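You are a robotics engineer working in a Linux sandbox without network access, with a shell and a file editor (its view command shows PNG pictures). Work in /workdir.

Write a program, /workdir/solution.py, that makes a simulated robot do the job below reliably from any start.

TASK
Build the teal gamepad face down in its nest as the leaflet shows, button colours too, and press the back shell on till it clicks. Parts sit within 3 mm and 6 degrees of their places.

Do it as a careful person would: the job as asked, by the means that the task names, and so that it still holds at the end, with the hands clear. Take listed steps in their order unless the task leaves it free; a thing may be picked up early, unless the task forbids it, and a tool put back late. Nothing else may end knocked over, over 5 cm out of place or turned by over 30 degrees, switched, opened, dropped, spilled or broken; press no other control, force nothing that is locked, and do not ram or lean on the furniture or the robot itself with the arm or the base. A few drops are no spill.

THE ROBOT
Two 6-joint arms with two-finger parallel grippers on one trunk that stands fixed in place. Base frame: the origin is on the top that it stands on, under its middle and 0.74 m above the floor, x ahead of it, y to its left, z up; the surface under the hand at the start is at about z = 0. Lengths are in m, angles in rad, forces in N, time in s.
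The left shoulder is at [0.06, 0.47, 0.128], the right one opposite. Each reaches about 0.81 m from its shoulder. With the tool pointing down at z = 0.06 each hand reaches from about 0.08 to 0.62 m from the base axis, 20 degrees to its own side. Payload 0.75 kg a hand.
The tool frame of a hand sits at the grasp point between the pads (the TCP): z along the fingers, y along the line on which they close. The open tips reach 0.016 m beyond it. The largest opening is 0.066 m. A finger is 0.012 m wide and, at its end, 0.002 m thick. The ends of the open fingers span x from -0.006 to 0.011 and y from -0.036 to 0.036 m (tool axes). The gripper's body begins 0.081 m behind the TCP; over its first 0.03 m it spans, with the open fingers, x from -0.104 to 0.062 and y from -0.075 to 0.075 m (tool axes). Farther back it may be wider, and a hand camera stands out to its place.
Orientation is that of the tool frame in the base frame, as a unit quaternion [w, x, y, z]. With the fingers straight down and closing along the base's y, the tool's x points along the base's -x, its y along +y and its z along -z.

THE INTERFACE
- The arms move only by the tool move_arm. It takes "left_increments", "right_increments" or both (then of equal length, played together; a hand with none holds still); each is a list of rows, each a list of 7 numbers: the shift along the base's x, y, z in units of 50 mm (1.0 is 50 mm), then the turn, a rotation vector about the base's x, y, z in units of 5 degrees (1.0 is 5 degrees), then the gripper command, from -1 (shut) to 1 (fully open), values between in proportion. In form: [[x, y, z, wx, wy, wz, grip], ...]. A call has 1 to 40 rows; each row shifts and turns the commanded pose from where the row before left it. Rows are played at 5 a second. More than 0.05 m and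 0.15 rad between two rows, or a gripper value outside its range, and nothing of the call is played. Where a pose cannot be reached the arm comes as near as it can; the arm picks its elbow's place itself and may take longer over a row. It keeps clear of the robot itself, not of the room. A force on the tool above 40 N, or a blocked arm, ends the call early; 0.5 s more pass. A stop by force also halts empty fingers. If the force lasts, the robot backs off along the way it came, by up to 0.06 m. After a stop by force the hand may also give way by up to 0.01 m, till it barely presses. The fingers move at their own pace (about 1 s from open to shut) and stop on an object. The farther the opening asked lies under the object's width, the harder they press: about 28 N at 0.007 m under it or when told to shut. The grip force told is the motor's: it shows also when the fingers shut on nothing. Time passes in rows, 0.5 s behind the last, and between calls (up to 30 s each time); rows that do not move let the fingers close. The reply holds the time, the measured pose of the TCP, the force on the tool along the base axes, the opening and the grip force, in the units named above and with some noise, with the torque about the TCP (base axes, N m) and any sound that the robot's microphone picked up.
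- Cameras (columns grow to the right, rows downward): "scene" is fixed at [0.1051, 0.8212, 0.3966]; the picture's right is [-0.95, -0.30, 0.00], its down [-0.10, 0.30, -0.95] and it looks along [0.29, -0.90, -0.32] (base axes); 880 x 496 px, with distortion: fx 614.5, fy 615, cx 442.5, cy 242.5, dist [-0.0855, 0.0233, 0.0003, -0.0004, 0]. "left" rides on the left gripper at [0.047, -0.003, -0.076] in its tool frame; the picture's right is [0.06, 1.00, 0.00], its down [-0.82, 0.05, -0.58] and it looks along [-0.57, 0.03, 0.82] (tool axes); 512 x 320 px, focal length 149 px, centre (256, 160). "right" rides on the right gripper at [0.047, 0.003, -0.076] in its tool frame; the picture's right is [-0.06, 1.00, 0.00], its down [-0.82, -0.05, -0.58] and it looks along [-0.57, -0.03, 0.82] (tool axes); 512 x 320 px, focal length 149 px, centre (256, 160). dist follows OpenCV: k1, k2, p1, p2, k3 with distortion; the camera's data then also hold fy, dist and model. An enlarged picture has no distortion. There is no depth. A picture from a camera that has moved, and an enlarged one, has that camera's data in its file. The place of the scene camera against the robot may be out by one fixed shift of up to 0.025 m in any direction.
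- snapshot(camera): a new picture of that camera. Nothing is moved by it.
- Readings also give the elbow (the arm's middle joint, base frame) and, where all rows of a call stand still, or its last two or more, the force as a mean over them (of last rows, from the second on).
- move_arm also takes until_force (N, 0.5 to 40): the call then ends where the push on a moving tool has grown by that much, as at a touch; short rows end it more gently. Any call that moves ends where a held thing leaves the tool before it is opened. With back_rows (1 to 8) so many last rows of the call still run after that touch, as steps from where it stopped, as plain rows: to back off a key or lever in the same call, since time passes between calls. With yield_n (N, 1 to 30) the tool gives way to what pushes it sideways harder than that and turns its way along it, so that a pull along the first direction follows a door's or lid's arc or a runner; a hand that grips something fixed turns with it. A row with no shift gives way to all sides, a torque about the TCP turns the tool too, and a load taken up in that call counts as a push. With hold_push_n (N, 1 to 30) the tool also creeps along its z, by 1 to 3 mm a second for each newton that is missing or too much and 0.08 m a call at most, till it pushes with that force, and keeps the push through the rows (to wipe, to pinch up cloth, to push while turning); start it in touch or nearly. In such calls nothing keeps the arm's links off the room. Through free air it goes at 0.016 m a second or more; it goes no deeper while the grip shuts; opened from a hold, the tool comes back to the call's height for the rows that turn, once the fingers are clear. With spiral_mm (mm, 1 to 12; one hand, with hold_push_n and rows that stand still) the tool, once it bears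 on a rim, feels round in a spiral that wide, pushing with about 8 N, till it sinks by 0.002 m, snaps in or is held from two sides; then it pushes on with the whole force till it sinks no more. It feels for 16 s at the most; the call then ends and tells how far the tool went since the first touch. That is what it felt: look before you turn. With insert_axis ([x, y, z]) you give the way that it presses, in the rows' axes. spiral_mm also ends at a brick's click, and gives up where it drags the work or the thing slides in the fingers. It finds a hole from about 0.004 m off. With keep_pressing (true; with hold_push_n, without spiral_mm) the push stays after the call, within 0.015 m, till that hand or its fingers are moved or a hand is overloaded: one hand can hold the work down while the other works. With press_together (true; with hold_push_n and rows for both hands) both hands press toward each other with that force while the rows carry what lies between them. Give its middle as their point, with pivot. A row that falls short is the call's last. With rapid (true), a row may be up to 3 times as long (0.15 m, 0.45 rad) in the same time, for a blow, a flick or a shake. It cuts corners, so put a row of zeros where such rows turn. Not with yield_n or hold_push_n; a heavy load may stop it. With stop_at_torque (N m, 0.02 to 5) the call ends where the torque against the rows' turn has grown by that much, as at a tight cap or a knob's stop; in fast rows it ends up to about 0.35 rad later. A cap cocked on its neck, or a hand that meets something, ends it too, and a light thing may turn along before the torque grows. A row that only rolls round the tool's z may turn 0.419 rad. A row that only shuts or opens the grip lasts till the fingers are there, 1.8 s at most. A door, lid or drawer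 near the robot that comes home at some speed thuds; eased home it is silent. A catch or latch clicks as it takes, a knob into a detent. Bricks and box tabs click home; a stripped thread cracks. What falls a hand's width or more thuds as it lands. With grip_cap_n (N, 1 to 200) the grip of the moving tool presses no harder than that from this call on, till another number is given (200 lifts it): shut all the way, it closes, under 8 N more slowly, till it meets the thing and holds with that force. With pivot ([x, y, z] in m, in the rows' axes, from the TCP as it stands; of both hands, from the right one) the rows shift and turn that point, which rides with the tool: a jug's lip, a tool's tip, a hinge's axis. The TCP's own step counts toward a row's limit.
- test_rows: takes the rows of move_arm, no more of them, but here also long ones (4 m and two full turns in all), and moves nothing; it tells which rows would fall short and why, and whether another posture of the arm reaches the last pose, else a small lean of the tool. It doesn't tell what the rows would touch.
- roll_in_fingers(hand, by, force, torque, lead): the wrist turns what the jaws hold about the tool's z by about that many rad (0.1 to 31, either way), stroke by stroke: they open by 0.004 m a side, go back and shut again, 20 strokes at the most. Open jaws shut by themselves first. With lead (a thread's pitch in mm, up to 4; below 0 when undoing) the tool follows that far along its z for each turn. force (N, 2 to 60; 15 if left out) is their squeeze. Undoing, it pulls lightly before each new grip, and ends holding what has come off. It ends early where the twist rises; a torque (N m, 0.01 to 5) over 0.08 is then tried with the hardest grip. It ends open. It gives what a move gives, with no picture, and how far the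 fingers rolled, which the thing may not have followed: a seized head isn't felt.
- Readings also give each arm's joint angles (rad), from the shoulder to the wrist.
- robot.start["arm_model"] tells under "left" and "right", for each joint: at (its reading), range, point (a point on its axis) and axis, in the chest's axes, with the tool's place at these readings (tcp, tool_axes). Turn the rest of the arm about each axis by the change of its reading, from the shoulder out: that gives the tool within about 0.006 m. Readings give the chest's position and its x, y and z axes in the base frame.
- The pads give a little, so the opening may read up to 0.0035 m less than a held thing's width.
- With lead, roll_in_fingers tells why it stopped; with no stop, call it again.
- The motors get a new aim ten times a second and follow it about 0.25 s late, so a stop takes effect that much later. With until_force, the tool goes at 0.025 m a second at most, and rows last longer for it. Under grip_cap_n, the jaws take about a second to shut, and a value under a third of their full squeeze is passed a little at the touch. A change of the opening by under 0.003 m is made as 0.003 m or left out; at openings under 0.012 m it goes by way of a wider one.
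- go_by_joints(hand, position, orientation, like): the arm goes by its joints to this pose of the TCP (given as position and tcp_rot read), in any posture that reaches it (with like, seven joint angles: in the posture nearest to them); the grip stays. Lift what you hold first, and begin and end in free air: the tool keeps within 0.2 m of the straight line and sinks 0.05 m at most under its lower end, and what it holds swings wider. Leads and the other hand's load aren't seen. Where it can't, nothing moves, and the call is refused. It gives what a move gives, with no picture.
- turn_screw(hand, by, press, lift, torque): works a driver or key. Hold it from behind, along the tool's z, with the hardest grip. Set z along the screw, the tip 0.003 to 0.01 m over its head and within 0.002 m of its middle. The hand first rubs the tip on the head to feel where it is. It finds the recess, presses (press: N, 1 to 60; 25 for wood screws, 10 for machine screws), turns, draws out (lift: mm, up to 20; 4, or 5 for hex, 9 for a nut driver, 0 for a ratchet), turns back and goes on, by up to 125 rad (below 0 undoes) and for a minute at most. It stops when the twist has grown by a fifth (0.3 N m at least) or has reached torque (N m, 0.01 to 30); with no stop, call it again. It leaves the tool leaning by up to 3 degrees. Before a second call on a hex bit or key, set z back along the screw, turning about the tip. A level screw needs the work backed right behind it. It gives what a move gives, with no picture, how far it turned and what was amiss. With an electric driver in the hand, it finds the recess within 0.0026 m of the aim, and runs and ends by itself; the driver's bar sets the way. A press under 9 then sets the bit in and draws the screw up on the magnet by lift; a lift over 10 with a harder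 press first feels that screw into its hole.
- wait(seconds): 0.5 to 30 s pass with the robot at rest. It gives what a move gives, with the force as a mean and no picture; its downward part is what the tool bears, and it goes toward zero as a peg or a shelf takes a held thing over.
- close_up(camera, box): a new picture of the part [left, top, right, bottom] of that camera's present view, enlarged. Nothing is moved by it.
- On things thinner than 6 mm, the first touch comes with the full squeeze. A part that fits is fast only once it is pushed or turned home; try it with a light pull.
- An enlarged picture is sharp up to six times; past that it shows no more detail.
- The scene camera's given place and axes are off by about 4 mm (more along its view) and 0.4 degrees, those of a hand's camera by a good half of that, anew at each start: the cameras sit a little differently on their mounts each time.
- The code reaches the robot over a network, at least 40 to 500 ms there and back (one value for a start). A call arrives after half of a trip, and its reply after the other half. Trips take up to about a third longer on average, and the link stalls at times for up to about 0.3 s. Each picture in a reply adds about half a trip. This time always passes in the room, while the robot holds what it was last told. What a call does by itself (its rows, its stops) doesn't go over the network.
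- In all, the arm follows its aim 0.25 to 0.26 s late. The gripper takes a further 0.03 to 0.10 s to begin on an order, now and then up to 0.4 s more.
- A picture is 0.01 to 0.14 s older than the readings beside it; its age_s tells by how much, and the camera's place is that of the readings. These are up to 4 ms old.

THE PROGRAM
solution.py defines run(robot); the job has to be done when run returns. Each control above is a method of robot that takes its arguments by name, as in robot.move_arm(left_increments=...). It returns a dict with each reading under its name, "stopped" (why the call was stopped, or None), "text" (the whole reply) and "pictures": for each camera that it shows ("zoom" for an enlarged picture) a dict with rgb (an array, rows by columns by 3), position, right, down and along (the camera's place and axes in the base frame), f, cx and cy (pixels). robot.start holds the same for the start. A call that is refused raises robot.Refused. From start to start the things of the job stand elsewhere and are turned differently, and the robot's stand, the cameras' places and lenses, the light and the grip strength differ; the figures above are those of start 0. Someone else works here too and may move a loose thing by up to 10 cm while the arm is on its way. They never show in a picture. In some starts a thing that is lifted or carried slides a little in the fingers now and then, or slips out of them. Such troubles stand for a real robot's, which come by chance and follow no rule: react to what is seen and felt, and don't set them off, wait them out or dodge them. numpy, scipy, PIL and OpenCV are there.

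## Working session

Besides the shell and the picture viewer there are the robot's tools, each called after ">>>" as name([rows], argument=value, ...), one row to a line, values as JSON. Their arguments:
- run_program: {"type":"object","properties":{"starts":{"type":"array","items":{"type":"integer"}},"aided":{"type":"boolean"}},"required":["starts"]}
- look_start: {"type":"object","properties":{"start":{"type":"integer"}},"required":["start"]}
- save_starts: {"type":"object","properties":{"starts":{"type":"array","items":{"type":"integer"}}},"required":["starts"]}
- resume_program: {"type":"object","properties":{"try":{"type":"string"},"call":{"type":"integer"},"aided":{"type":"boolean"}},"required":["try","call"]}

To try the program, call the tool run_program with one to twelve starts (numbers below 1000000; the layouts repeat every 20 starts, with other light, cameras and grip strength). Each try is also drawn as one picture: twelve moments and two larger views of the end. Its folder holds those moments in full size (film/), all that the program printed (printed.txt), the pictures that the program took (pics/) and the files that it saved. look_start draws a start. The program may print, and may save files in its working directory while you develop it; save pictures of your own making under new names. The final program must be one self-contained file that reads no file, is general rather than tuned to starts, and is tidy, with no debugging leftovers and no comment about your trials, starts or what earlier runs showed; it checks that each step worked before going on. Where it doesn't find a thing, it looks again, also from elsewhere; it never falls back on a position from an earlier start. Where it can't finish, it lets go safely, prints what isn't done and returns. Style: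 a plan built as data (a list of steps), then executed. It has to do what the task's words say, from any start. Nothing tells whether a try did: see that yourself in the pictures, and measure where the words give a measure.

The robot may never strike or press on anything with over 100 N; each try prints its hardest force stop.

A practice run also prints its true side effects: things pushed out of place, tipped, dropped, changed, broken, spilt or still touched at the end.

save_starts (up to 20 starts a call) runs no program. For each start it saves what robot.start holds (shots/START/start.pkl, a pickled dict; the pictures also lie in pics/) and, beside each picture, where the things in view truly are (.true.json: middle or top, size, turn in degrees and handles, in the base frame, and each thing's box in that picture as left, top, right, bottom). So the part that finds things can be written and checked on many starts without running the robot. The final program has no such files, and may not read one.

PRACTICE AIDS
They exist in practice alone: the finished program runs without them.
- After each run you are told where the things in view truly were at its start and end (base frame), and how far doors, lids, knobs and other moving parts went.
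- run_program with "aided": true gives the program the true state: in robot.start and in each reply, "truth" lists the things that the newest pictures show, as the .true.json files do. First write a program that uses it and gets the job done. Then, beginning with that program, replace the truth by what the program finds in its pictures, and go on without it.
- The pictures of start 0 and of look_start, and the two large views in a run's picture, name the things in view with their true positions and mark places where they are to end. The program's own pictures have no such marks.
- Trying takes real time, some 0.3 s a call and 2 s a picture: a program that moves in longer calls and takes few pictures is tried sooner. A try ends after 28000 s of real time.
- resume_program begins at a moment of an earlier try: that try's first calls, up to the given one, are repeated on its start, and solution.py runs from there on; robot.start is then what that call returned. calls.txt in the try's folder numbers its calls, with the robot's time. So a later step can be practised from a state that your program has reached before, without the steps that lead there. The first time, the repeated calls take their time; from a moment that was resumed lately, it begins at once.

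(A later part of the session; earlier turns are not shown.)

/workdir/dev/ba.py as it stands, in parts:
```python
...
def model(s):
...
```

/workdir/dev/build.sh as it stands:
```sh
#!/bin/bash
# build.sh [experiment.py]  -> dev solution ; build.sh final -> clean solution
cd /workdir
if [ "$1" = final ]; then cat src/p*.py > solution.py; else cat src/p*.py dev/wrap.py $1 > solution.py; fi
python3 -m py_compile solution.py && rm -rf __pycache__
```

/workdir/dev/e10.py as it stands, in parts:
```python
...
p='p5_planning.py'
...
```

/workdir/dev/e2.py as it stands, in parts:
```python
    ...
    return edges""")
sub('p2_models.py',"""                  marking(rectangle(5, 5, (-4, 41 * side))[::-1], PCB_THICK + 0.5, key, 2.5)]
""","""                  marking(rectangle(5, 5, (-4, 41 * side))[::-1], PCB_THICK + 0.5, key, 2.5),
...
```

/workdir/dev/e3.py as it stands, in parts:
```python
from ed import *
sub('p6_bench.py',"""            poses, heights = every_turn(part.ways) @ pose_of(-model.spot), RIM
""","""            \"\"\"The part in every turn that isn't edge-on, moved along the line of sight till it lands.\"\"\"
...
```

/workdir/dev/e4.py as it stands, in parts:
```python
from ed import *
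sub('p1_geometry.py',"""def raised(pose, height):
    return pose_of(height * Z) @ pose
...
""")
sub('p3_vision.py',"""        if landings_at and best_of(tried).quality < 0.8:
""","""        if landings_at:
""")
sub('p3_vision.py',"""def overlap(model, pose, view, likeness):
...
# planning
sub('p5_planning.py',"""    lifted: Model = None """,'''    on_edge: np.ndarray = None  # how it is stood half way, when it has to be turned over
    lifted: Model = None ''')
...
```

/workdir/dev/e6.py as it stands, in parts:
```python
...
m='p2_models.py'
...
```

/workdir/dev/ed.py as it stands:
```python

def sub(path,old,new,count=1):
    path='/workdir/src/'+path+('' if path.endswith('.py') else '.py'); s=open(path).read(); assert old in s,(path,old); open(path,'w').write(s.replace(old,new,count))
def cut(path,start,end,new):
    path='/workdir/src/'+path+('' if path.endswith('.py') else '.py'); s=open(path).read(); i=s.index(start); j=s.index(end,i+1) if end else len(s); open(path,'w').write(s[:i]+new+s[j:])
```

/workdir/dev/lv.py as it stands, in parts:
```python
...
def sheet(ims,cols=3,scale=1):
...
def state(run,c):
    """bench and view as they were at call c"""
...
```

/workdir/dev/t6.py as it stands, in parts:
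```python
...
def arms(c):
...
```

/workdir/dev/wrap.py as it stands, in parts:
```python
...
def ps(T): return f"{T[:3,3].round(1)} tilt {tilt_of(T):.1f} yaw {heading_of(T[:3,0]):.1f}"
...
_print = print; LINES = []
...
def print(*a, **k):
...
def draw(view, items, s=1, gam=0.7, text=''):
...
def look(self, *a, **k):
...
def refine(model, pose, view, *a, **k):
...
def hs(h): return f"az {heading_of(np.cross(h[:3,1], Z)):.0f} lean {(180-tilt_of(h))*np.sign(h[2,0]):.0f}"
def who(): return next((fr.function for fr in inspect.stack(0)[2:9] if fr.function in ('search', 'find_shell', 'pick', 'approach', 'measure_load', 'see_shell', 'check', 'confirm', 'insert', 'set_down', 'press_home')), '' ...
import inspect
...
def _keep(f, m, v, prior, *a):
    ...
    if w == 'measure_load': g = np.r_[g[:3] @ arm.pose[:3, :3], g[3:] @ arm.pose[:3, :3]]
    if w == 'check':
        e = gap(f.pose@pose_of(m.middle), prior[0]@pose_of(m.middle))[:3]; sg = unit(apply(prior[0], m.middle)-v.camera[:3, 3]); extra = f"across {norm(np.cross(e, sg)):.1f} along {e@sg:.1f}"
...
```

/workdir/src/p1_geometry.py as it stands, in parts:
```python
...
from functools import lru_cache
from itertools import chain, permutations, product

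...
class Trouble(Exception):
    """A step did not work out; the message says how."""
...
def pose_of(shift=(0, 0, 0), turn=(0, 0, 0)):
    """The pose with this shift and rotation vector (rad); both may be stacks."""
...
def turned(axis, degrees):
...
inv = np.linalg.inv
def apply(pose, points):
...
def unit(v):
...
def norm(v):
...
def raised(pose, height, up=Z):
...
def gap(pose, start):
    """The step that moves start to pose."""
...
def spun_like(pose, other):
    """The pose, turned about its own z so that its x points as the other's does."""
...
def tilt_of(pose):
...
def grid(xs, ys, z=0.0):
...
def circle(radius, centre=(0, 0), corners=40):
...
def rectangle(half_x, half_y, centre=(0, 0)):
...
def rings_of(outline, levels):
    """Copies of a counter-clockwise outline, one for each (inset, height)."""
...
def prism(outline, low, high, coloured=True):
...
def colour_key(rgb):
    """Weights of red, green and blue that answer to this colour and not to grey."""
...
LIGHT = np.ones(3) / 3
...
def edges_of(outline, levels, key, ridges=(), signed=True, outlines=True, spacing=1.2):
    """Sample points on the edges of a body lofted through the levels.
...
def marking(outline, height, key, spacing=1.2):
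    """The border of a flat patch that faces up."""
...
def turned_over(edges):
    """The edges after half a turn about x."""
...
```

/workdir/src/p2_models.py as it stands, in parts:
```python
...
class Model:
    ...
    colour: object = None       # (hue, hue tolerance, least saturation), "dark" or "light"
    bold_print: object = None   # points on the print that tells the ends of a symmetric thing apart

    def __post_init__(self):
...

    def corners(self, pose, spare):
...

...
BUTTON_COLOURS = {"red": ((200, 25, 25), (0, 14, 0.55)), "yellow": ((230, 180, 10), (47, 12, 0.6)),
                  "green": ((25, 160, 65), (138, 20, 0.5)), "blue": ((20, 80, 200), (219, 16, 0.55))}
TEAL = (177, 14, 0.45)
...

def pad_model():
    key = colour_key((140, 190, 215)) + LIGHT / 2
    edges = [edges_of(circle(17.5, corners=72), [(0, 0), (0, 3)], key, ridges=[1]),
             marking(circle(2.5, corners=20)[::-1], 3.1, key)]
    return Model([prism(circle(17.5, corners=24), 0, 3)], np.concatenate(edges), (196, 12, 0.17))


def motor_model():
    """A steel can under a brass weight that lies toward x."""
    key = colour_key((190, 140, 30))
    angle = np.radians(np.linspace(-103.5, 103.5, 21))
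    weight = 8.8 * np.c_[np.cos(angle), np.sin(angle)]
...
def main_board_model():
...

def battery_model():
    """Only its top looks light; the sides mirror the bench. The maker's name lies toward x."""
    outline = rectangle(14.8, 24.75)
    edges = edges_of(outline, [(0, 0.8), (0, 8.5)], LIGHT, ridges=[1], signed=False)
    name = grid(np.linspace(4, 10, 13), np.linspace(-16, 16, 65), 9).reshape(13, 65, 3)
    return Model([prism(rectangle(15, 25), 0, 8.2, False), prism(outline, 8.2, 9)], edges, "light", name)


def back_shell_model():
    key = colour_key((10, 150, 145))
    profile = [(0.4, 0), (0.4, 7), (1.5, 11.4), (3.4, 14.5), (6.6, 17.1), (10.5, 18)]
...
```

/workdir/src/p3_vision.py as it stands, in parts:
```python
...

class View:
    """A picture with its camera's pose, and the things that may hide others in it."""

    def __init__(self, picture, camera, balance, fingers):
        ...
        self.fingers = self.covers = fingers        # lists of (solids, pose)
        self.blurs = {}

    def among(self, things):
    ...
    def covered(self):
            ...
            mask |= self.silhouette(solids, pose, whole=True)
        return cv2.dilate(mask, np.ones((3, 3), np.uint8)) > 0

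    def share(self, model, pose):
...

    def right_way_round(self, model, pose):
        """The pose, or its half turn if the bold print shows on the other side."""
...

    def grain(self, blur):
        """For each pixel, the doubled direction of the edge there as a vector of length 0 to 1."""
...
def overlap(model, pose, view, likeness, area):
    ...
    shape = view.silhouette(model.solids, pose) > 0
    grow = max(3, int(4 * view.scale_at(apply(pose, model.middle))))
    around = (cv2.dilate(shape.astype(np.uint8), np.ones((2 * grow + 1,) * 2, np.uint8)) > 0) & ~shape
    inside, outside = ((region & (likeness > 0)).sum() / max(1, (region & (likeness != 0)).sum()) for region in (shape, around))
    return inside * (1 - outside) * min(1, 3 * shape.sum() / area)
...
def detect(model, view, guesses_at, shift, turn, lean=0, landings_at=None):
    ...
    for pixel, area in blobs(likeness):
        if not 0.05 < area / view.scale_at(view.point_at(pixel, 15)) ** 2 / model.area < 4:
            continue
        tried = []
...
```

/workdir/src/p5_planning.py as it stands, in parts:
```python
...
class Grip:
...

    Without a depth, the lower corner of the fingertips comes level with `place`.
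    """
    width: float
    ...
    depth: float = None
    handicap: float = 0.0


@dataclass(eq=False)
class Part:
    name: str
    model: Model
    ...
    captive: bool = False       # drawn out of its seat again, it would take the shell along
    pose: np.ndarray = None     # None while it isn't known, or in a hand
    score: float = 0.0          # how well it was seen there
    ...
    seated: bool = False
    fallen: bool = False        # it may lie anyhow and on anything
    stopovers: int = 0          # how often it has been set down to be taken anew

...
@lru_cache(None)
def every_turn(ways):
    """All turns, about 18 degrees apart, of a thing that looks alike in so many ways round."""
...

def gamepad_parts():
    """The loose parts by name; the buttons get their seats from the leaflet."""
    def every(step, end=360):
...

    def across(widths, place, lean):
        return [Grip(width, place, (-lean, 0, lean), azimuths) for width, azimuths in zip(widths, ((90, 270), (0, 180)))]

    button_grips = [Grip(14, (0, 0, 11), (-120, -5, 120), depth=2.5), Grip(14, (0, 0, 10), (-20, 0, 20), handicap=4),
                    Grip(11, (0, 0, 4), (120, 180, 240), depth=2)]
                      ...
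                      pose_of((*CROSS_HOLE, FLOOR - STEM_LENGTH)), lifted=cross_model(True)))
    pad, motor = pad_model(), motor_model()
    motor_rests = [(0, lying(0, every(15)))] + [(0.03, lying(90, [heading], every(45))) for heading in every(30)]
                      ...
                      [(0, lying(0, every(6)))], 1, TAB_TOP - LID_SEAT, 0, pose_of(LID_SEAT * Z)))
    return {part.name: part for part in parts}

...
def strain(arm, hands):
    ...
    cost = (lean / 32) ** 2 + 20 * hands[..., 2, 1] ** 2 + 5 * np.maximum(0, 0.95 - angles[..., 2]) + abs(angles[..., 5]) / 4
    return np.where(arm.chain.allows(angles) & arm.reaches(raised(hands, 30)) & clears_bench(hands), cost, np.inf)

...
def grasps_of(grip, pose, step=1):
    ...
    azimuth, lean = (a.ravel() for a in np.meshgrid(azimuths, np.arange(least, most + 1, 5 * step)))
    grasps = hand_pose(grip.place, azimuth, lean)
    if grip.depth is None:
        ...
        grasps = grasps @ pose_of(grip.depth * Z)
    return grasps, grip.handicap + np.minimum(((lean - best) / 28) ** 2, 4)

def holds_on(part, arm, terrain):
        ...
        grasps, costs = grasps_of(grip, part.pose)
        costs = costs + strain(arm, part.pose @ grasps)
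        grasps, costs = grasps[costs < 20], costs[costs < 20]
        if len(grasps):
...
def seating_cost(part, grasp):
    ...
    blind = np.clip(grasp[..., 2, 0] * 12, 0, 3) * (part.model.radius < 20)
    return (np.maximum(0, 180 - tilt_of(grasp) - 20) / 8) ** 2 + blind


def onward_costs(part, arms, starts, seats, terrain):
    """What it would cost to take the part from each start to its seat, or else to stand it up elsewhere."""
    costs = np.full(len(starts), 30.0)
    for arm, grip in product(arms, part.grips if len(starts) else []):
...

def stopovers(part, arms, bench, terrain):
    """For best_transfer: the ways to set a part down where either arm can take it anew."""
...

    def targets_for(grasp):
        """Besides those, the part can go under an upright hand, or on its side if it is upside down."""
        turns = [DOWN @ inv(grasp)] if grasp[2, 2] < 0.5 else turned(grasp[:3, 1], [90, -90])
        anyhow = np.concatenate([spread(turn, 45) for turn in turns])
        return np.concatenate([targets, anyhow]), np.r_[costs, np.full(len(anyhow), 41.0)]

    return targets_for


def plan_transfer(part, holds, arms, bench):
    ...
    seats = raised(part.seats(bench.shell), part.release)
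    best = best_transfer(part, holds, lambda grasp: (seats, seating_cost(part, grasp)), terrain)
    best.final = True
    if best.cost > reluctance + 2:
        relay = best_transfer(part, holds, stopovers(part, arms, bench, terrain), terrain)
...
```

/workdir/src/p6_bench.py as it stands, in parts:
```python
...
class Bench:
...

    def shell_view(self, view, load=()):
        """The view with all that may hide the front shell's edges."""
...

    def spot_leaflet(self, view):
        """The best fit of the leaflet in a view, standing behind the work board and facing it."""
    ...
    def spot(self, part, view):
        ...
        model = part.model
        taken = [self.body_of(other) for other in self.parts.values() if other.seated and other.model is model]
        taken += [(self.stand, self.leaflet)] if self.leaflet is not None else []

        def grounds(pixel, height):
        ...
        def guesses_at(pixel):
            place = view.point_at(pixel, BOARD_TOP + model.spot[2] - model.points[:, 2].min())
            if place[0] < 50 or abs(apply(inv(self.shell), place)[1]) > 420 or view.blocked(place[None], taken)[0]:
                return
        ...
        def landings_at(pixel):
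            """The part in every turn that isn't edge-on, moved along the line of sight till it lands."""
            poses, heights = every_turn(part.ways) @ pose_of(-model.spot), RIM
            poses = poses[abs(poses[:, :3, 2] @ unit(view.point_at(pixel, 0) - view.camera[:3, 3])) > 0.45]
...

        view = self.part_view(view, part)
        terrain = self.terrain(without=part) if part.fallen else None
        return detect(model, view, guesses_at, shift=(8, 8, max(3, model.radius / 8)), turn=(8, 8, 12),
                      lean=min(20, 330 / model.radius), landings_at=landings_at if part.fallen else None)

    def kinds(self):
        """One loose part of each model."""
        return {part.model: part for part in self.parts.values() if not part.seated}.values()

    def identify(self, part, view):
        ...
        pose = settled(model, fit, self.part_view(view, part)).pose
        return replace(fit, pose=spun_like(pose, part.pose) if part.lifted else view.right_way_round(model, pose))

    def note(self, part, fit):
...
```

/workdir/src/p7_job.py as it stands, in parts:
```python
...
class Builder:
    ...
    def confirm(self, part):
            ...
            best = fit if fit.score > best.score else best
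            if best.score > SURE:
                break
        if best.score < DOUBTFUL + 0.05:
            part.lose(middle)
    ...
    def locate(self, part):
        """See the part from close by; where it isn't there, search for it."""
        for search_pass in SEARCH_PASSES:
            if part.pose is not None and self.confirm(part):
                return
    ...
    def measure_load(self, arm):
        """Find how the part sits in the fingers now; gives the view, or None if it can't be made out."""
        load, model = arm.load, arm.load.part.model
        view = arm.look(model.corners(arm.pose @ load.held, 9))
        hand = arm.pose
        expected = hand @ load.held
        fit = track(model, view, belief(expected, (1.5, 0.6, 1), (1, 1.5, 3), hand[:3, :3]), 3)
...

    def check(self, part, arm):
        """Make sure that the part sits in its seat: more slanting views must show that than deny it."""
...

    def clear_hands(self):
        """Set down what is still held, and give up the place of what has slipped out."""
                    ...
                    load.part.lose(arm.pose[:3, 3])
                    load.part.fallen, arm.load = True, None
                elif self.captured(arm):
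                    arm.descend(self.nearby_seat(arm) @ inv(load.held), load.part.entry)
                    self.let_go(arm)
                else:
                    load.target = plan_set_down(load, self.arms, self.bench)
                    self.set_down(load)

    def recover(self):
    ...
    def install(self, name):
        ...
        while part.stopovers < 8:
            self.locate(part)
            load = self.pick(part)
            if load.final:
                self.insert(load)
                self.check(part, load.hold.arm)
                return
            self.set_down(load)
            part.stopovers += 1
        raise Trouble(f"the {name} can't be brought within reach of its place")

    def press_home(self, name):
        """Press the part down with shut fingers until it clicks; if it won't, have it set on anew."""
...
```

View /workdir/v/a.png

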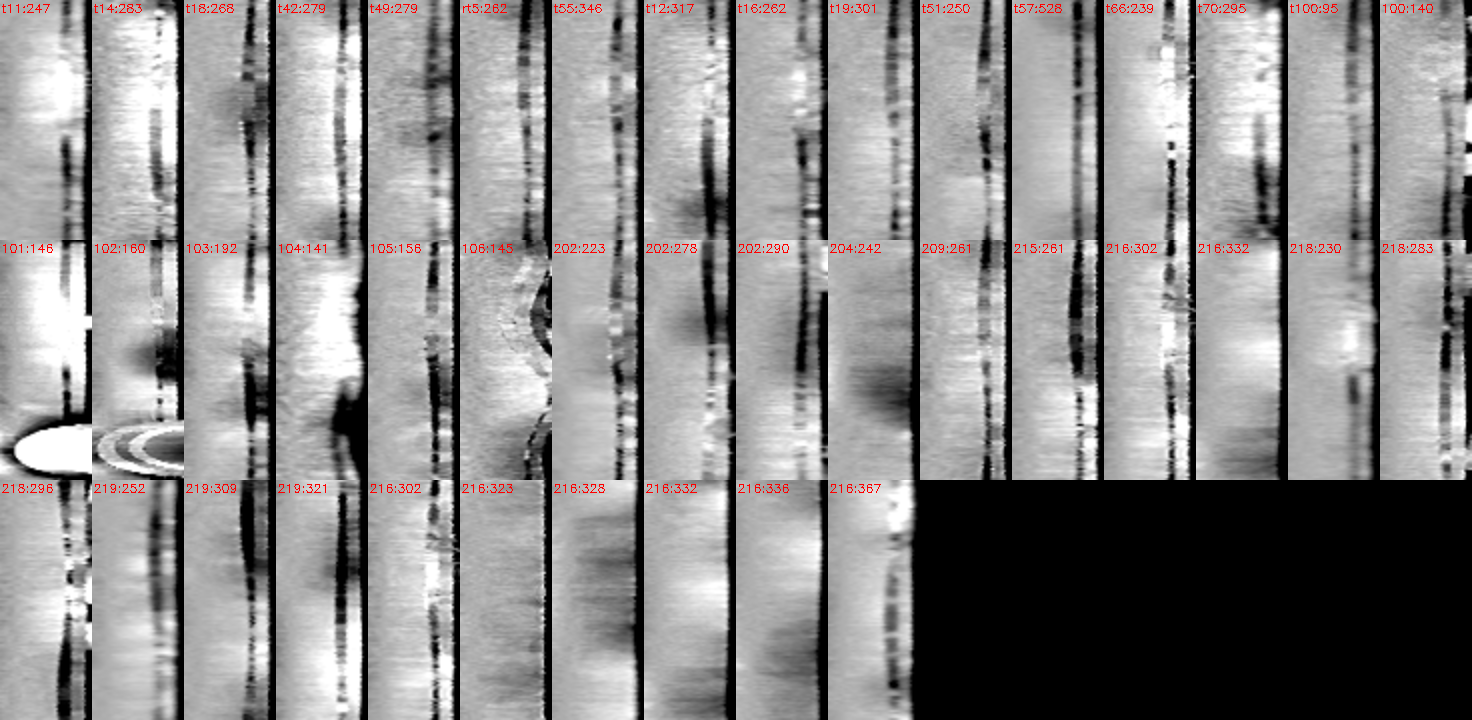

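```bash
cd /workdir/dev; cp -r ../src src_026; cat > e_tmp.py <<'E'
from ed import *
# ---- models
sub('p2_models','''    bold_print: object = None   # points on the print that tells the ends of a symmetric thing apart
''','''    print_lines: object = None  # lines of points across the print that tells a symmetric thing's sides apart
    least_ink: float = 0.0      # a face with less is blank
''')
cut('p2_models','def pad_model','def motor_model','''def pad_model():
    """Its top is known by the dark line inside the rim."""
    key = colour_key((140, 190, 215)) + LIGHT / 2
    hole = circle(2.5, corners=20)[::-1]
    edges = [edges_of(circle(17.5, corners=72), [(0, 0), (0, 3)], key, ridges=[0, 1]),
             marking(hole, 3.1, key), turned_over(marking(hole, 0, key))]
    rim = rings_of(circle(16.4, corners=120), [(inset, 3) for inset in np.linspace(0, 2.4, 13)]).swapaxes(0, 1)
    return Model([prism(circle(17.5, corners=24), 0, 3)], np.concatenate(edges), (196, 12, 0.17), rim, 0.004)


''')
cut('p2_models','def battery_model','def back_shell_model','''def battery_model():
    """Only its broad faces look light; the sides mirror the bench. The maker's name lies on top, toward x."""
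    outline = rectangle(14.8, 24.75)
    edges = edges_of(outline, [(0, 0.8), (0, 8.5)], LIGHT, ridges=[0, 1], signed=False)
    solids = [prism(rectangle(15, 25), 0.8, 8.2, False), prism(outline, 8.2, 9), prism(outline, 0, 0.8)]
    name = grid(np.linspace(3, 11, 17), np.linspace(-16, 16, 120), 9).reshape(17, 120, 3).swapaxes(0, 1)
    return Model(solids, edges, "light", name, 0.02)


''')
# ---- vision
cut('p3_vision','    def right_way_round','    def grain','''    def ink(self, lines):
        """How deep the dark marks are that these lines of points cross."""
        patch = cv2.blur(self.sample(self.project(lines)).mean(2) + 1, (1, 5))
        brim = np.minimum(np.maximum.accumulate(patch, 1), np.maximum.accumulate(patch[:, ::-1], 1)[:, ::-1])
        return np.mean(np.percentile((1 - patch / brim).mean(1), (40, 55, 70)))

    def right_way_round(self, model, pose, may_be_flipped):
        """The pose of a symmetric thing, turned so that its print lies where it shows, or else on its far face."""
        def ink(candidate):
            return self.ink(apply(candidate, model.print_lines))

        if model.print_lines is None:
            return pose
        flip = pose_of(model.middle) @ turned(X, 180) @ pose_of(-model.middle)
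        facing = pose if apply(inv(pose), self.camera[:3, 3])[2] > 0 else pose @ flip
        facing = max(facing @ turned(Z, [0, 180]), key=ink)
        return facing @ flip if may_be_flipped and ink(facing) < model.least_ink else facing

''')
sub('p3_vision','''        self.blurs = {}
''','''        self.ignored = np.zeros(self.rgb.shape[:2], bool)
        self.blurs = {}
''')
sub('p3_vision','''        return cv2.dilate(mask, np.ones((3, 3), np.uint8)) > 0
''','''        return widened(mask, 1) | self.ignored
''')
sub('p3_vision','''class View:
''','''def widened(mask, pixels):
    return cv2.dilate(mask.astype(np.uint8), np.ones((2 * int(pixels) + 1,) * 2, np.uint8)) > 0


class View:
''')
sub('p3_vision','''    grow = max(3, int(4 * view.scale_at(apply(pose, model.middle))))
    around = (cv2.dilate(shape.astype(np.uint8), np.ones((2 * grow + 1,) * 2, np.uint8)) > 0) & ~shape
''','''    around = widened(shape, max(3, 4 * view.scale_at(apply(pose, model.middle)))) & ~shape
''')
sub('p3_vision','''        if landings_at:
''','''        if landings_at and tried:
''')
# ---- bench
sub('p6_bench','''    def spot_leaflet(self, view):''','''    def lookalikes(self, part, view):
        """A mask of the pixels where the shell, or a part in it, shows this part's colour."""
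        things = [(self.shell_model.colour, self.shell_model.solids + self.shell_fittings, self.shell)]
        things += [(other.model.colour, *self.body_of(other)) for other in self.parts.values() if other.seated]
        mask, spare = view.ignored, min(25, 2.5 * view.scale_at(apply(self.shell, RIM * Z)))
        for colour, solids, pose in things:
            if colour == part.model.colour:
                mask = mask | widened(view.silhouette(solids, pose), spare)
            elif mask.any():
                mask = mask & (view.silhouette(solids, pose, whole=True) == 0)
        return mask

    def spot_leaflet(self, view):''')
sub('p6_bench','''        taken = [self.body_of(other) for other in self.parts.values() if other.seated and other.model is model]
        taken += [(self.stand, self.leaflet)] if self.leaflet is not None else []
''','''        stand = [(self.stand, self.leaflet)] if self.leaflet is not None else []
        twins = [self.body_of(other)[1] for other in self.parts.values() if other.seated and other.model is model]
''')
sub('p6_bench','view.blocked(place[None], taken)[0]','view.blocked(place[None], stand)[0]')
cut('p6_bench','''        view = self.part_view(view, part)
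        terrain''','    def kinds','''        view = self.part_view(view, part)
        view.ignored = self.lookalikes(part, view)
        terrain = self.terrain(without=part) if part.fallen else None
        fits = detect(model, view, guesses_at, shift=(8, 8, max(3, model.radius / 8)), turn=(8, 8, 12),
                      lean=min(20, 330 / model.radius), landings_at=landings_at if part.fallen else None)
        return [fit for fit in fits
                if all(norm((apply(fit.pose, model.middle) - apply(twin, model.middle))[:2]) > 7 for twin in twins)]

''')
sub('p6_bench','''        return replace(fit, pose=spun_like(pose, part.pose) if part.lifted else view.right_way_round(model, pose))
''','''        pose = spun_like(pose, part.pose) if part.lifted else view.right_way_round(model, pose, part.fallen)
        return replace(fit, pose=pose)

    def misturned(self, part, view):
        """Whether a search of all its turns finds a part in its seat upside down, or turned away."""
        fit = self.identify(part, view)
        twist = np.degrees(gap(fit.pose, self.shell @ part.seat)[5])
        return fit.score > SURE and (tilt_of(fit.pose) > 90 or part.ways == 1 and abs(twist) > 8)
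''')
sub('p6_bench','''    def shell_view(self''','''    def on_shell(self, part):
        """Whether a loose part reaches over the front shell's floor."""
        floor = Terrain([(self.shell_model.solids, self.shell)])
        return bool((floor.height(apply(part.pose, part.model.footing)) > 0).any())

    def exposed(self, part):
        """Whether a part in its seat has no other one over its middle."""
        others = Terrain([self.body_of(other) for other in self.parts.values() if other.seated and other is not part])
        middle = apply(self.shell @ part.seat, part.model.middle)
        return others.height(middle) < middle[2]

    def shell_view(self''')
E
python3 e_tmp.py; grep -n "ignored" ../src/*.py | head
```

```text
../src/p3_vision.py:18:        self.ignored = np.zeros(self.rgb.shape[:2], bool)
../src/p3_vision.py:82:        return widened(mask, 1) | self.ignored
../src/p6_bench.py:95:        mask, spare = view.ignored, min(25, 2.5 * view.scale_at(apply(self.shell, RIM * Z)))
../src/p6_bench.py:167:        view.ignored = self.lookalikes(part, view)
```

```bash
cd /workdir/dev; cat > e_tmp.py <<'E'
from ed import *
sub('p5_planning','''    Without a depth, the lower corner of the fingertips comes level with `place`.
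''','''    Without a depth, the leading corner of the fingertips comes level with `place`.
''')
sub('p5_planning','''    handicap: float = 0.0


@dataclass(eq=False)
class Part:''','''    handicap: float = 0.0
    roll: float = 0.0           # 90 takes the part by its top and its underside


@dataclass(eq=False)
class Part:''')
sub('p5_planning','''    pose: np.ndarray = None     # None while''','''    is_lid: bool = False        # it hides all the others
    pose: np.ndarray = None     # None while''')
sub('p5_planning','''    fallen: bool = False        # it may lie anyhow and on anything
''','''    doubted: bool = False       # something has fallen since it was seen in its seat
    fallen: bool = False        # it may lie anyhow and on anything
''')
cut('p5_planning','    def across(widths','    button_grips','''    def across(widths, place, leans, depth=None):
        return [Grip(width, place, leans, azimuths, depth) for width, azimuths in zip(widths, ((90, 270), (0, 180)))]

''')
cut('p5_planning','''    pad, motor = pad_model()''','''    return {part.name''','''    pad, pad_grips = pad_model(), [Grip(35, (0, 0, 0.3), (-35, 5, 35)), Grip(35, (0, 0, 2.7), (125, 180, 235))]
    parts += [Part(f"{side} pad", pad, pad_grips, [(0, lying(0))], 24, 4.5, 0.5, pose_of((*centre, FLOOR + 4)))
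              for side, centre in (("left", CLUSTER), ("right", CROSS_HOLE))]
    motor, motor_grips = motor_model(), [Grip(22, (0, 0, 12), (-120, 5, 120), depth=2.5)]
    motor_rests = [(0, lying(0, every(15)))] + [(0.03, lying(90, [heading], every(45))) for heading in every(30)]
    parts += [Part(f"{side} motor", motor, motor_grips, motor_rests, 1, 6, 0.5, pose_of((*cup, FLOOR)))
              for side, cup in zip(("left", "right"), CUPS)]
    board_grips = across((34.8, 54.8), (-4.5, 0, 2.3), (-60, 0, 60))
    board_grips.append(Grip(57, (-11, 0, -23), (100, 180, 260), (0, 180), depth=3))
    board_rests = [(abs(tilt) / 4000, lying(tilt, every(8))) for tilt in (0, 43, 55, -66, -80)]
    parts.append(Part("main board", main_board_model(), board_grips, board_rests, 1, 7.5, 0, pose_of((-6, 0, PCB_SEAT)),
                      stand=pose_of((80, -185, STAND_TOP)), on_edge=turned(Y, -85), captive=True))
    battery_grips = across((30, 50), (0, 0, 4.6), (-45, 0, 45)) + across((30, 50), (0, 0, 4), (50, 180, 310), depth=0)
    battery_grips.append(Grip(9, (0, 0, 4.5), (-180, 0, 175), (0, 180), depth=0, roll=90))
    parts.append(Part("battery", battery_model(), battery_grips, [(0, lying(0, every(6, 180)))], 1, 4, 0,
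                      pose_of((-10.5, 0, PCB_SEAT + PCB_THICK))))
    parts.append(Part("back shell", back_shell_model(), across((58.3,), (-5, 0, 1.5), (-40, 0, 40)),
                      [(0, lying(0, every(6)))], 1, TAB_TOP - LID_SEAT, 0, pose_of(LID_SEAT * Z), is_lid=True))
''')
sub('p5_planning','''arm.reaches(raised(hands, 30)) & clears_bench(hands), cost''','''arm.reaches(raised(hands, 30)), cost''')
cut('p5_planning','''    grasps = hand_pose(grip.place, azimuth, lean)''','''    return grasps, grip.handicap''','''    grasps = pose_of(grip.place) @ turned(X, grip.roll) @ hand_pose((0, 0, 0), azimuth, lean)
    if grip.depth is None:
        corner = 4.6 * grasps[:, :3, 0] * np.sign(grasps[:, 2:3, 0] * grasps[:, 2:3, 2])
        slanting = np.clip(4 * abs(grasps[:, 2:3, 0]) - 1.7, 0, 1)      # then that corner alone holds the part
        grasps[:, :3, 3] -= corner * (Z + slanting * (X + Y))
    else:
        grasps = grasps @ pose_of(grip.depth * Z)
''')
sub('p5_planning','''        costs = costs + strain(arm, part.pose @ grasps)
''','''        costs = np.where(clears_bench(part.pose @ grasps), costs + strain(arm, part.pose @ grasps), np.inf)
''')
sub('p5_planning','''    return (np.maximum(0, 180 - tilt_of(grasp) - 20) / 8) ** 2 + blind
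''','''    return np.where(clears_bench(grasp), (np.maximum(0, 180 - tilt_of(grasp) - 20) / 8) ** 2 + blind, np.inf)
''')
sub('p5_planning','costs = np.full(len(starts), 30.0)','costs = np.full(len(starts), np.inf)')
sub('p5_planning','''def stopovers(part''','''def righted(model, grasp):
    """The most upright poses, over a top at z = 0, in which a hand can let go of a part; and their costs.

    From there the part tips the rest of the way by itself. It may be held a little high, so that the hand can lean far.
    """
    leans, rolls = (a.ravel() for a in np.meshgrid(np.arange(-70, 51, 5), (0, -25, 25)))
    poses = resting(model, turned(X, rolls) @ hand_pose((0, 0, 0), 0, leans) @ inv(grasp), np.zeros(3))
    hands = poses @ grasp
    lifts = np.maximum(0, 9 - hands[:, 2, 3] - (hands[:, 2, :3] @ hand_points(WIDEST)[1].T).min(1))
    costs = tilt_of(poses) / 4 + lifts / 4 + abs(rolls) / 10 + 50 * (lifts > 16)
    return [(poses[k], lifts[k], costs[k]) for k in np.argsort(costs)[:2]]


def stopovers(part''')
cut('p5_planning','''    def targets_for(grasp):
        """Besides''','''    return targets_for''','''    def targets_for(grasp):
        """Besides those, any part can be let go as nearly upright as the hand can hold it."""
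        options = [(targets, np.where(clears_bench(targets @ grasp), costs, np.inf))]
        for pose, lift, cost in righted(part.model, grasp):
            anywhere = raised(spread(pose, 30), lift)
            options.append((anywhere, np.full(len(anywhere), 41 + cost)))
        return map(np.concatenate, zip(*options))

''')
cut('p5_planning','''    best = best_transfer(part, holds, lambda grasp: (seats''','''    if best.cost > reluctance''','''    must_wait = part.is_lid and any(other.doubted for other in bench.parts.values())
    best = best_transfer(part, [] if must_wait else holds, lambda grasp: (seats, seating_cost(part, grasp)), terrain)
    best.final = True
''')
# ---- job
sub('p7_job','''            if best.score > SURE:
                break
        if best.score < DOUBTFUL''','''            if best.score > SURE + 0.15 * part.fallen:
                break
        if best.score < DOUBTFUL''')
sub('p7_job','''        for search_pass in SEARCH_PASSES:
            if part.pose''','''        part.fallen |= self.setbacks > 2
        for search_pass in SEARCH_PASSES:
            if part.pose''')
sub('p7_job','''        load, model = arm.load, arm.load.part.model
        view = arm.look(model''','''        load, model = arm.load, arm.load.part.model
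        if not arm.holds(load.hold.width):
            raise Trouble(f"the {load.part.name} has left the fingers")
        view = arm.look(model''')
cut('p7_job','    def check(self','    def clear_hands','''    def sits_right(self, part, arms):
        """Whether the part sits in its seat: more slanting views must show that than deny it."""
        bench, model, votes = self.bench, part.model, 0
        middle, part.seated = pose_of(model.middle), False
        sights = [(150 + model.radius, 35, bearing and bearing * arms[0].sign) for bearing in (None, 60, -60, -130)]
        for arm in self.visits(apply(bench.shell @ part.seat, model.middle), sights, arms):
            shell = self.see_shell(arm, [(model.solids, bench.shell @ part.seat)])
            seat = (bench.shell if shell is None else shell) @ part.seat
            view = bench.part_view(arm.look(model.corners(seat, 8)), part)
            fit = track(model, view, belief(seat, 1.5, 4), 5)
            error = gap(fit.pose @ middle, seat @ middle)
            sight = unit((seat @ middle)[:3, 3] - view.camera[:3, 3])
            across, along = norm(np.cross(error[:3], sight)), abs(error[:3] @ sight)
            askew = np.degrees(max(norm(error[3:5]), abs(error[5]) * (part.ways == 1)))
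            if fit.quality > 0.5:
                in_place = across < (3 if shell is None else 1.7) and along < 4 and askew < 4.5
                votes += 1 if in_place and not bench.misturned(part, view) else -1
            if votes > 0:
                return True
        return False

    def inspect(self, before):
        """See that the earlier parts still sit right, where a fall may have upset them; set them in anew if not."""
        earlier = list(takewhile(lambda part: part is not before, self.bench.parts.values()))
        for part in earlier:
            if part.doubted and self.bench.exposed(part):
                part.seated = self.sits_right(part, self.arms)
            part.doubted = False
        for part in earlier:
            if not part.seated:
                print(f"The {part.name} has been upset and is set in anew.")
                self.install(part.name)

''')
sub('p7_job','''                    load.part.fallen, arm.load = True, None
''','''                    load.part.fallen, arm.load = True, None
                    for part in self.bench.parts.values():
                        part.doubted = part.seated
''')
cut('p7_job','''            self.locate(part)
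            load = self.pick''','''            self.set_down(load)
            part.stopovers''','''            self.locate(part)
            if not self.bench.on_shell(part):
                self.inspect(before=part)
            load = self.pick(part)
            if load.final:
                self.insert(load)
                part.seated = self.sits_right(part, [load.hold.arm])
                if not part.seated:
                    raise Trouble(f"the {name} does not sit right")
                return
''')
sub('p1_geometry','from itertools import chain, permutations, product','from itertools import chain, permutations, product, takewhile')
sub('p2_models','''                  "green": ((25, 160, 65), (138, 20, 0.5)), "blue": ((20, 80, 200), (219, 16, 0.55))}''','''                  "blue": ((20, 80, 200), (219, 16, 0.55)), "green": ((25, 160, 65), (138, 20, 0.5))}''')
sub('p5_planning','"""The loose parts by name; the buttons','"""The loose parts by name, in the order of the plan; the buttons')
E
python3 e_tmp.py; sed -i "s/'see_shell', 'check', 'confirm'/'see_shell', 'sits_right', 'confirm'/; s/if w == 'check'/if w == 'sits_right'/" wrap.py; ./build.sh; cat t19.py
```

```text
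"""t19.py COLS name start:call ... : thorough spot"""
from lv import *
from replay import _print
import time
ims=[]; name=None
for a in sys.argv[2:]:
    if ':' not in a: name=a; continue
    s,c=a.split(':'); run=[d for d in sorted(os.listdir('/workdir/runs')) if d.endswith('start'+s)][-1] if '_' not in s else s
    c=max(k for k in looks(run) if k<=int(c)); B,v=state(run,c); p=B.parts[name]; p.fallen=True; t=time.process_time()
    F=B.spot(p,v); t=time.process_time()-t; p.fallen=False
    f=F[0] if F else Fit(np.eye(4))
    _print(a,c,f'{t:.0f}s',' || '.join(f"{apply(f.pose,p.model.middle).round()} t{tilt_of(f.pose):.0f} q{f.quality:.2f} s{f.score:.2f}" for f in F[:2]))
    ims.append(draw(B.part_view(v,p),[(p.model,f.pose)] if F else [],text=f"{s}:{c} s{f.score:.2f} t{tilt_of(f.pose):.0f}"))
sheet(ims,int(sys.argv[1]),0.75)
```

```bash
cd /workdir/dev; python3 t19.py 4 battery 216:544 216:550 216:600 216:602 216:621 216:693 216:729 210:528 210:531 210:559 210:568 210:539
```

```text
216:544 544 44s [338. -32.  41.] t147 q0.51 s0.50 || [333. -34.  49.] t145 q0.47 s0.49
216:550 550 38s [ 354. -197.   21.] t46 q0.81 s0.72 || [ 294. -174.   56.] t106 q0.47 s0.52
216:600 600 40s [ 356. -196.   17.] t38 q0.84 s0.64 || [ 360. -172.   56.] t134 q0.61 s0.60
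216:602 602 23s [ 351. -197.   24.] t47 q0.68 s0.68 || [ 212. -120.   19.] t142 q0.45 s0.39
216:621 621 16s [ 328. -156.   50.] t77 q0.26 s0.43 || [ 207. -213.    4.] t5 q0.41 s0.42
216:693 693 37s [ 298. -169.   60.] t104 q0.52 s0.54 || [ 356. -188.   23.] t151 q0.81 s0.40
216:729 729 35s [ 358. -195.   22.] t39 q0.82 s0.65 || [ 360. -171.   56.] t128 q0.57 s0.58
210:528 528 12s [ 342. -153.   25.] t33 q0.96 s0.89 || [ 343. -135.   29.] t3 q0.51 s0.56
210:531 531 9s [ 343. -154.   25.] t34 q0.95 s0.90 || [ 343. -151.   15.] t9 q0.50 s0.66
210:559 559 13s [ 343. -154.   25.] t33 q0.96 s0.89 || [ 344. -150.   31.] t3 q0.68 s0.80
210:568 568 6s [ 342. -153.   25.] t34 q0.96 s0.89 || [ 249. -154.   10.] t13 q0.02 s0.34
210:539 539 21s [ 343. -154.   26.] t36 q0.95 s0.88 || [ 343. -155.   29.] t22 q0.78 s0.78
```

View /workdir/v/a.png

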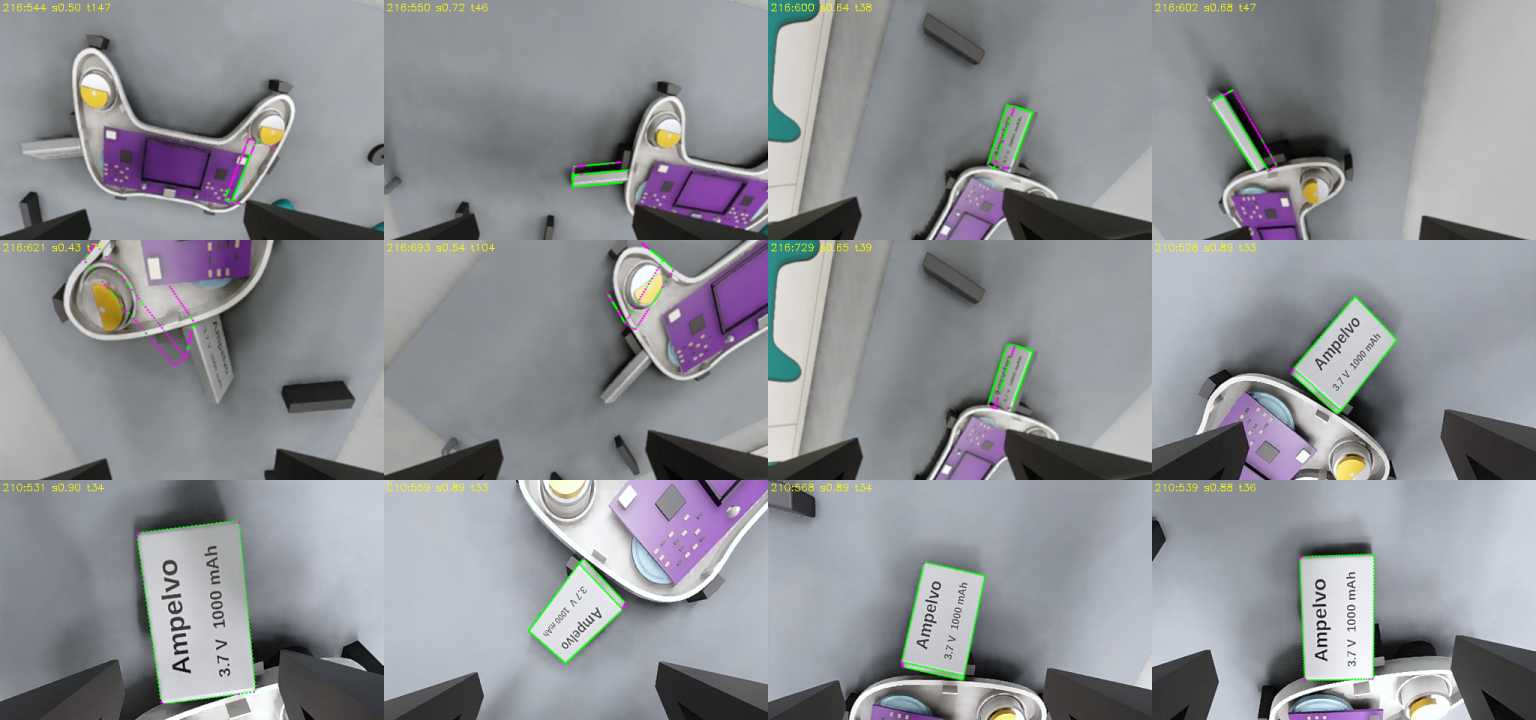

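```bash
cd /workdir/dev; cat > e_tmp.py <<'E'
from ed import *
cut('p2_models','def battery_model','def back_shell_model','''def battery_model():
    """The maker's name lies on top, toward x."""
    edges = edges_of(rectangle(14.8, 24.75), [(0, 0.8), (0, 8.5)], LIGHT, ridges=[0, 1], signed=False)
    name = grid(np.linspace(3, 11, 17), np.linspace(-16, 16, 120), 9).reshape(17, 120, 3).swapaxes(0, 1)
    return Model([prism(rectangle(15, 25), 0, 9)], edges, "light", name, 0.02)


''')
sub('p3_vision','''        if not 0.05 < area / view.scale_at(view.point_at(pixel, 15)) ** 2 / model.area < 4:
''','''        size = area / view.scale_at(view.point_at(pixel, 15)) ** 2 / model.area
        if not 0.05 < size < 4:
''')
sub('p3_vision','if landings_at and tried:','if landings_at and tried and size > 0.15:')
sub('p6_bench','''                mask = mask & (view.silhouette(solids, pose, whole=True) == 0)''','''                mask = mask & widened(view.silhouette(solids, pose, whole=True) == 0, spare)''')
cut('p5_planning','def every_turn','def gamepad_parts','''def every_turn(ways, symmetric):
    """All turns, about 18 degrees apart, of a thing that fits so many ways round, or is alike after any half turn."""
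    spins = range(0, (180 if symmetric else 360) // ways, 18)
    return np.concatenate([lying(tilt, np.arange(0, 360, 18 / max(0.05, np.sin(np.radians(tilt)))), spins)
                           for tilt in range(0, 91 if symmetric else 181, 18)])


''')
sub('p6_bench','''every_turn(part.ways) @''','''every_turn(part.ways, model.print_lines is not None) @''')
E
python3 e_tmp.py;  python3 t19.py 4 battery 216:544 216:550 216:600 216:602 216:621 216:693 216:729 210:528 210:531 210:559 210:568 210:539
```

```text
216:544 544 2s [307. -36.  32.] t1 q0.47 s0.41 || [ 319. -164.   32.] t4 q0.36 s0.34
216:550 550 12s [ 301. -170.   56.] t55 q0.44 s0.40 || [ 351. -194.   31.] t42 q0.52 s0.39
216:600 600 8s [ 356. -196.   18.] t38 q0.89 s0.59 || [499. -55.   6.] t3 q0.31 s0.37
216:602 602 6s [ 351. -195.   22.] t47 q0.70 s0.54 || [ 209. -119.   10.] t2 q0.33 s0.39
216:621 621 5s [ 206. -213.    3.] t5 q0.42 s0.37 || [ 486. -269.   30.] t55 q0.72 s0.24
216:693 693 11s [ 307. -165.   60.] t70 q0.47 s0.44 || [ 503. -111.    5.] t1 q0.55 s0.35
216:729 729 8s [ 357. -196.   19.] t38 q0.87 s0.60 || [493. -76.  19.] t70 q0.16 s0.32
210:528 528 3s [ 342. -153.   25.] t33 q0.96 s0.89 || [ 343. -150.   32.] t11 q0.64 s0.70
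210:531 531 3s [ 343. -154.   25.] t34 q0.95 s0.89 || [ 343. -151.   16.] t12 q0.57 s0.69
210:559 559 3s [ 343. -154.   25.] t33 q0.96 s0.89 || [ 337. -130.   30.] t3 q0.36 s0.39
210:568 568 3s [ 342. -153.   25.] t34 q0.96 s0.89 || [ 258. -156.   33.] t88 q0.03 s0.32
210:539 539 8s [ 343. -154.   26.] t36 q0.95 s0.88 || [ 343. -155.   29.] t22 q0.81 s0.79
```

```bash
cd /workdir/dev; cat > t24.py <<'E'
from lv import *
from replay import _print
ims=[]
for c in (544,550,600,602,621,693):
    B,v=state('026_start216',c); p=B.parts['battery']; m=p.model; v=B.part_view(v,p); v.ignored=B.lookalikes(p,v)
    best=None
    for h in (16,196):
      for t in (90,-90):
        pose=resting(m,turned(Z,h)@turned(Y,t),np.array([352,-201,6.])); f=track(m,v,belief(pose,3,3),6)
        if best is None or f.quality>best.quality: best=f
    L=v.likeness(m); _print(c,f"q{best.quality:.2f} n{best.count} ov{overlap(m,best.pose,v,L,1):.2f} share {v.share(m,best.pose):.2f}",ps(best.pose))
    uv=v.project(np.array([352,-201,21.])); h=45*v.scale_at(np.array([352,-201,21.])); M=np.array([[120/h,0,120-uv[0]*120/h],[0,120/h,120-uv[1]*120/h]])
    ims.append([cv2.warpAffine(i,M,(240,240),flags=cv2.INTER_CUBIC) for i in (draw(v,[(m,best.pose)]),cv2.cvtColor((L*127+128).astype(np.uint8),cv2.COLOR_GRAY2BGR))])
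sheet([i[0] for i in ims]+[i[1] for i in ims],6)
E
python3 t24.py
```

```text
544 q0.81 n89 ov0.20 share 0.71 [ 345.3 -199.    21.2] tilt 87.5 yaw 8.2
550 q0.87 n119 ov0.39 share 0.89 [ 345.9 -199.5   22.5] tilt 86.9 yaw 43.5
600 q0.89 n119 ov0.39 share 0.99 [ 361.4 -194.6   19.5] tilt 89.2 yaw -1.1
602 q0.56 n160 ov0.33 share 0.99 [ 356.1 -202.8   19.2] tilt 90.8 yaw -132.4
621 q0.89 n51 ov0.17 share 0.78 [ 361.3 -196.8   18.8] tilt 89.2 yaw -34.7
693 q0.82 n95 ov0.08 share 0.82 [ 344.4 -200.3   20.2] tilt 93.2 yaw -141.3
```

View /workdir/v/a.png

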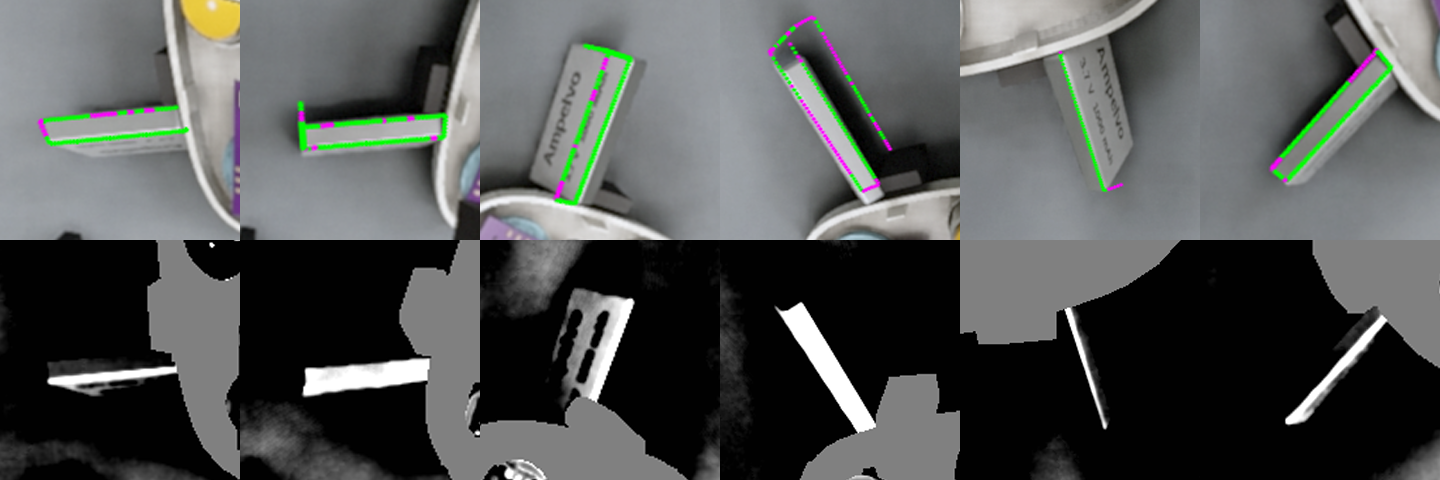

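```bash
cd /workdir/dev; cat > t25.py <<'E'
from lv import *
from replay import _print
import time
for c in (544,550,600,602,621,693):
    B,v=state('026_start216',c); p=B.parts['battery']; m=p.model; v=B.part_view(v,p); v.ignored=B.lookalikes(p,v)
    best=None
    for h,t in ((16,57),(16,-57)):
        pose=resting(m,turned(Z,h)@turned(Y,t),np.array([352,-201,6.])); f=track(m,v,belief(pose,3,5),6)
        if best is None or f.quality>best.quality: best=f
    L=v.likeness(m); _print(c,f"q{best.quality:.2f} n{best.count} ov{overlap(m,best.pose,v,L,1):.2f} share {v.share(m,best.pose):.2f}",ps(best.pose))
    P=np.array([352,-201,21.]); px=v.project(P)+5; sc=v.scale_at(P)
    poses=every_turn(1,True)@pose_of(-m.spot); poses=pose_of(v.point_at(px,21))@poses
    for blur in (0.7,1.2):
        t=time.process_time(); bare=copy(v); bare.covers=[]
        R=snap(m,poses,bare,v.grain(max(1,blur*sc)),14); t1=time.process_time()-t
        F=[refine(m,q,v,(4,2.5,1.5,1,.6,.5),belief(q,(8,8,4),(8,8,12))) for q in R[:14]]
        o=sorted(range(len(F)),key=lambda k:-F[k].quality)[:3]
        _print('   ',blur,f'{t1:.1f}s',' | '.join(f"#{k} q{F[k].quality:.2f} n{F[k].count} t{tilt_of(F[k].pose):.0f} {apply(F[k].pose,m.middle).round()}" for k in o))
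E
python3 t25.py
```

```text
544 q0.84 n89 ov0.25 share 0.72 [ 351.2 -197.1   20. ] tilt 65.1 yaw 16.3
    0.7 3.9s #5 q0.93 n69 t73 [ 361. -201.   21.] | #12 q0.92 n88 t82 [ 349. -195.   24.] | #1 q0.81 n128 t74 [ 361. -200.   18.]
    1.2 4.0s #3 q0.93 n69 t72 [ 361. -201.   21.] | #13 q0.92 n88 t82 [ 349. -195.   24.] | #0 q0.77 n75 t78 [ 353. -201.   21.]
550 q0.72 n111 ov0.26 share 0.91 [ 348.4 -200.    17.8] tilt 55.3 yaw 11.1
    0.7 4.0s #3 q1.00 n55 t72 [ 354. -197.   23.] | #8 q0.91 n65 t70 [ 357. -197.   23.] | #12 q0.89 n100 t97 [ 345. -196.   22.]
    1.2 3.9s #11 q0.92 n119 t100 [ 352. -198.   23.] | #10 q0.91 n65 t70 [ 357. -197.   23.] | #9 q0.85 n119 t80 [ 352. -199.   24.]
600 q0.90 n169 ov0.31 share 1.00 [ 351.7 -197.4   17.3] tilt 59.9 yaw 16.8
    0.7 4.1s #13 q0.93 n174 t77 [ 359. -195.   21.] | #9 q0.92 n116 t97 [ 357. -196.   20.] | #12 q0.81 n146 t92 [ 354. -196.   19.]
    1.2 4.1s #12 q0.93 n174 t77 [ 359. -195.   21.] | #4 q0.80 n103 t59 [ 356. -206.   22.] | #3 q0.79 n103 t101 [ 365. -204.   18.]
602 q0.70 n117 ov0.25 share 0.95 [ 346.7 -201.1   19.6] tilt 55.1 yaw 17.0
    0.7 3.9s #1 q0.93 n59 t69 [ 353. -193.   24.] | #4 q0.92 n73 t58 [ 358. -195.   21.] | #3 q0.89 n78 t70 [ 354. -201.   25.]
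    1.2 4.0s #3 q0.93 n59 t69 [ 353. -193.   24.] | #2 q0.89 n78 t70 [ 354. -201.   25.] | #10 q0.81 n78 t71 [ 358. -211.   21.]
621 q0.78 n153 ov0.09 share 0.78 [ 353.5 -199.1   17.9] tilt 60.2 yaw 16.8
    0.7 4.2s #1 q0.75 n78 t90 [ 364. -201.   20.] | #0 q0.71 n78 t90 [ 365. -201.   20.] | #5 q0.67 n78 t72 [ 353. -215.   21.]
    1.2 4.1s #12 q0.76 n69 t91 [ 358. -201.   21.] | #1 q0.75 n78 t90 [ 364. -201.   20.] | #0 q0.71 n78 t90 [ 365. -201.   20.]
693 q0.67 n157 ov0.16 share 0.95 [ 348.6 -202.5   18.8] tilt 54.6 yaw 16.6
    0.7 3.9s #6 q0.95 n129 t72 [ 352. -195.   27.] | #13 q0.95 n94 t102 [ 346. -200.   21.] | #2 q0.92 n62 t73 [ 356. -208.   25.]
    1.2 4.4s #5 q0.95 n129 t72 [ 352. -195.   27.] | #2 q0.92 n62 t73 [ 356. -208.   25.] | #7 q0.91 n62 t72 [ 356. -204.   25.]
```

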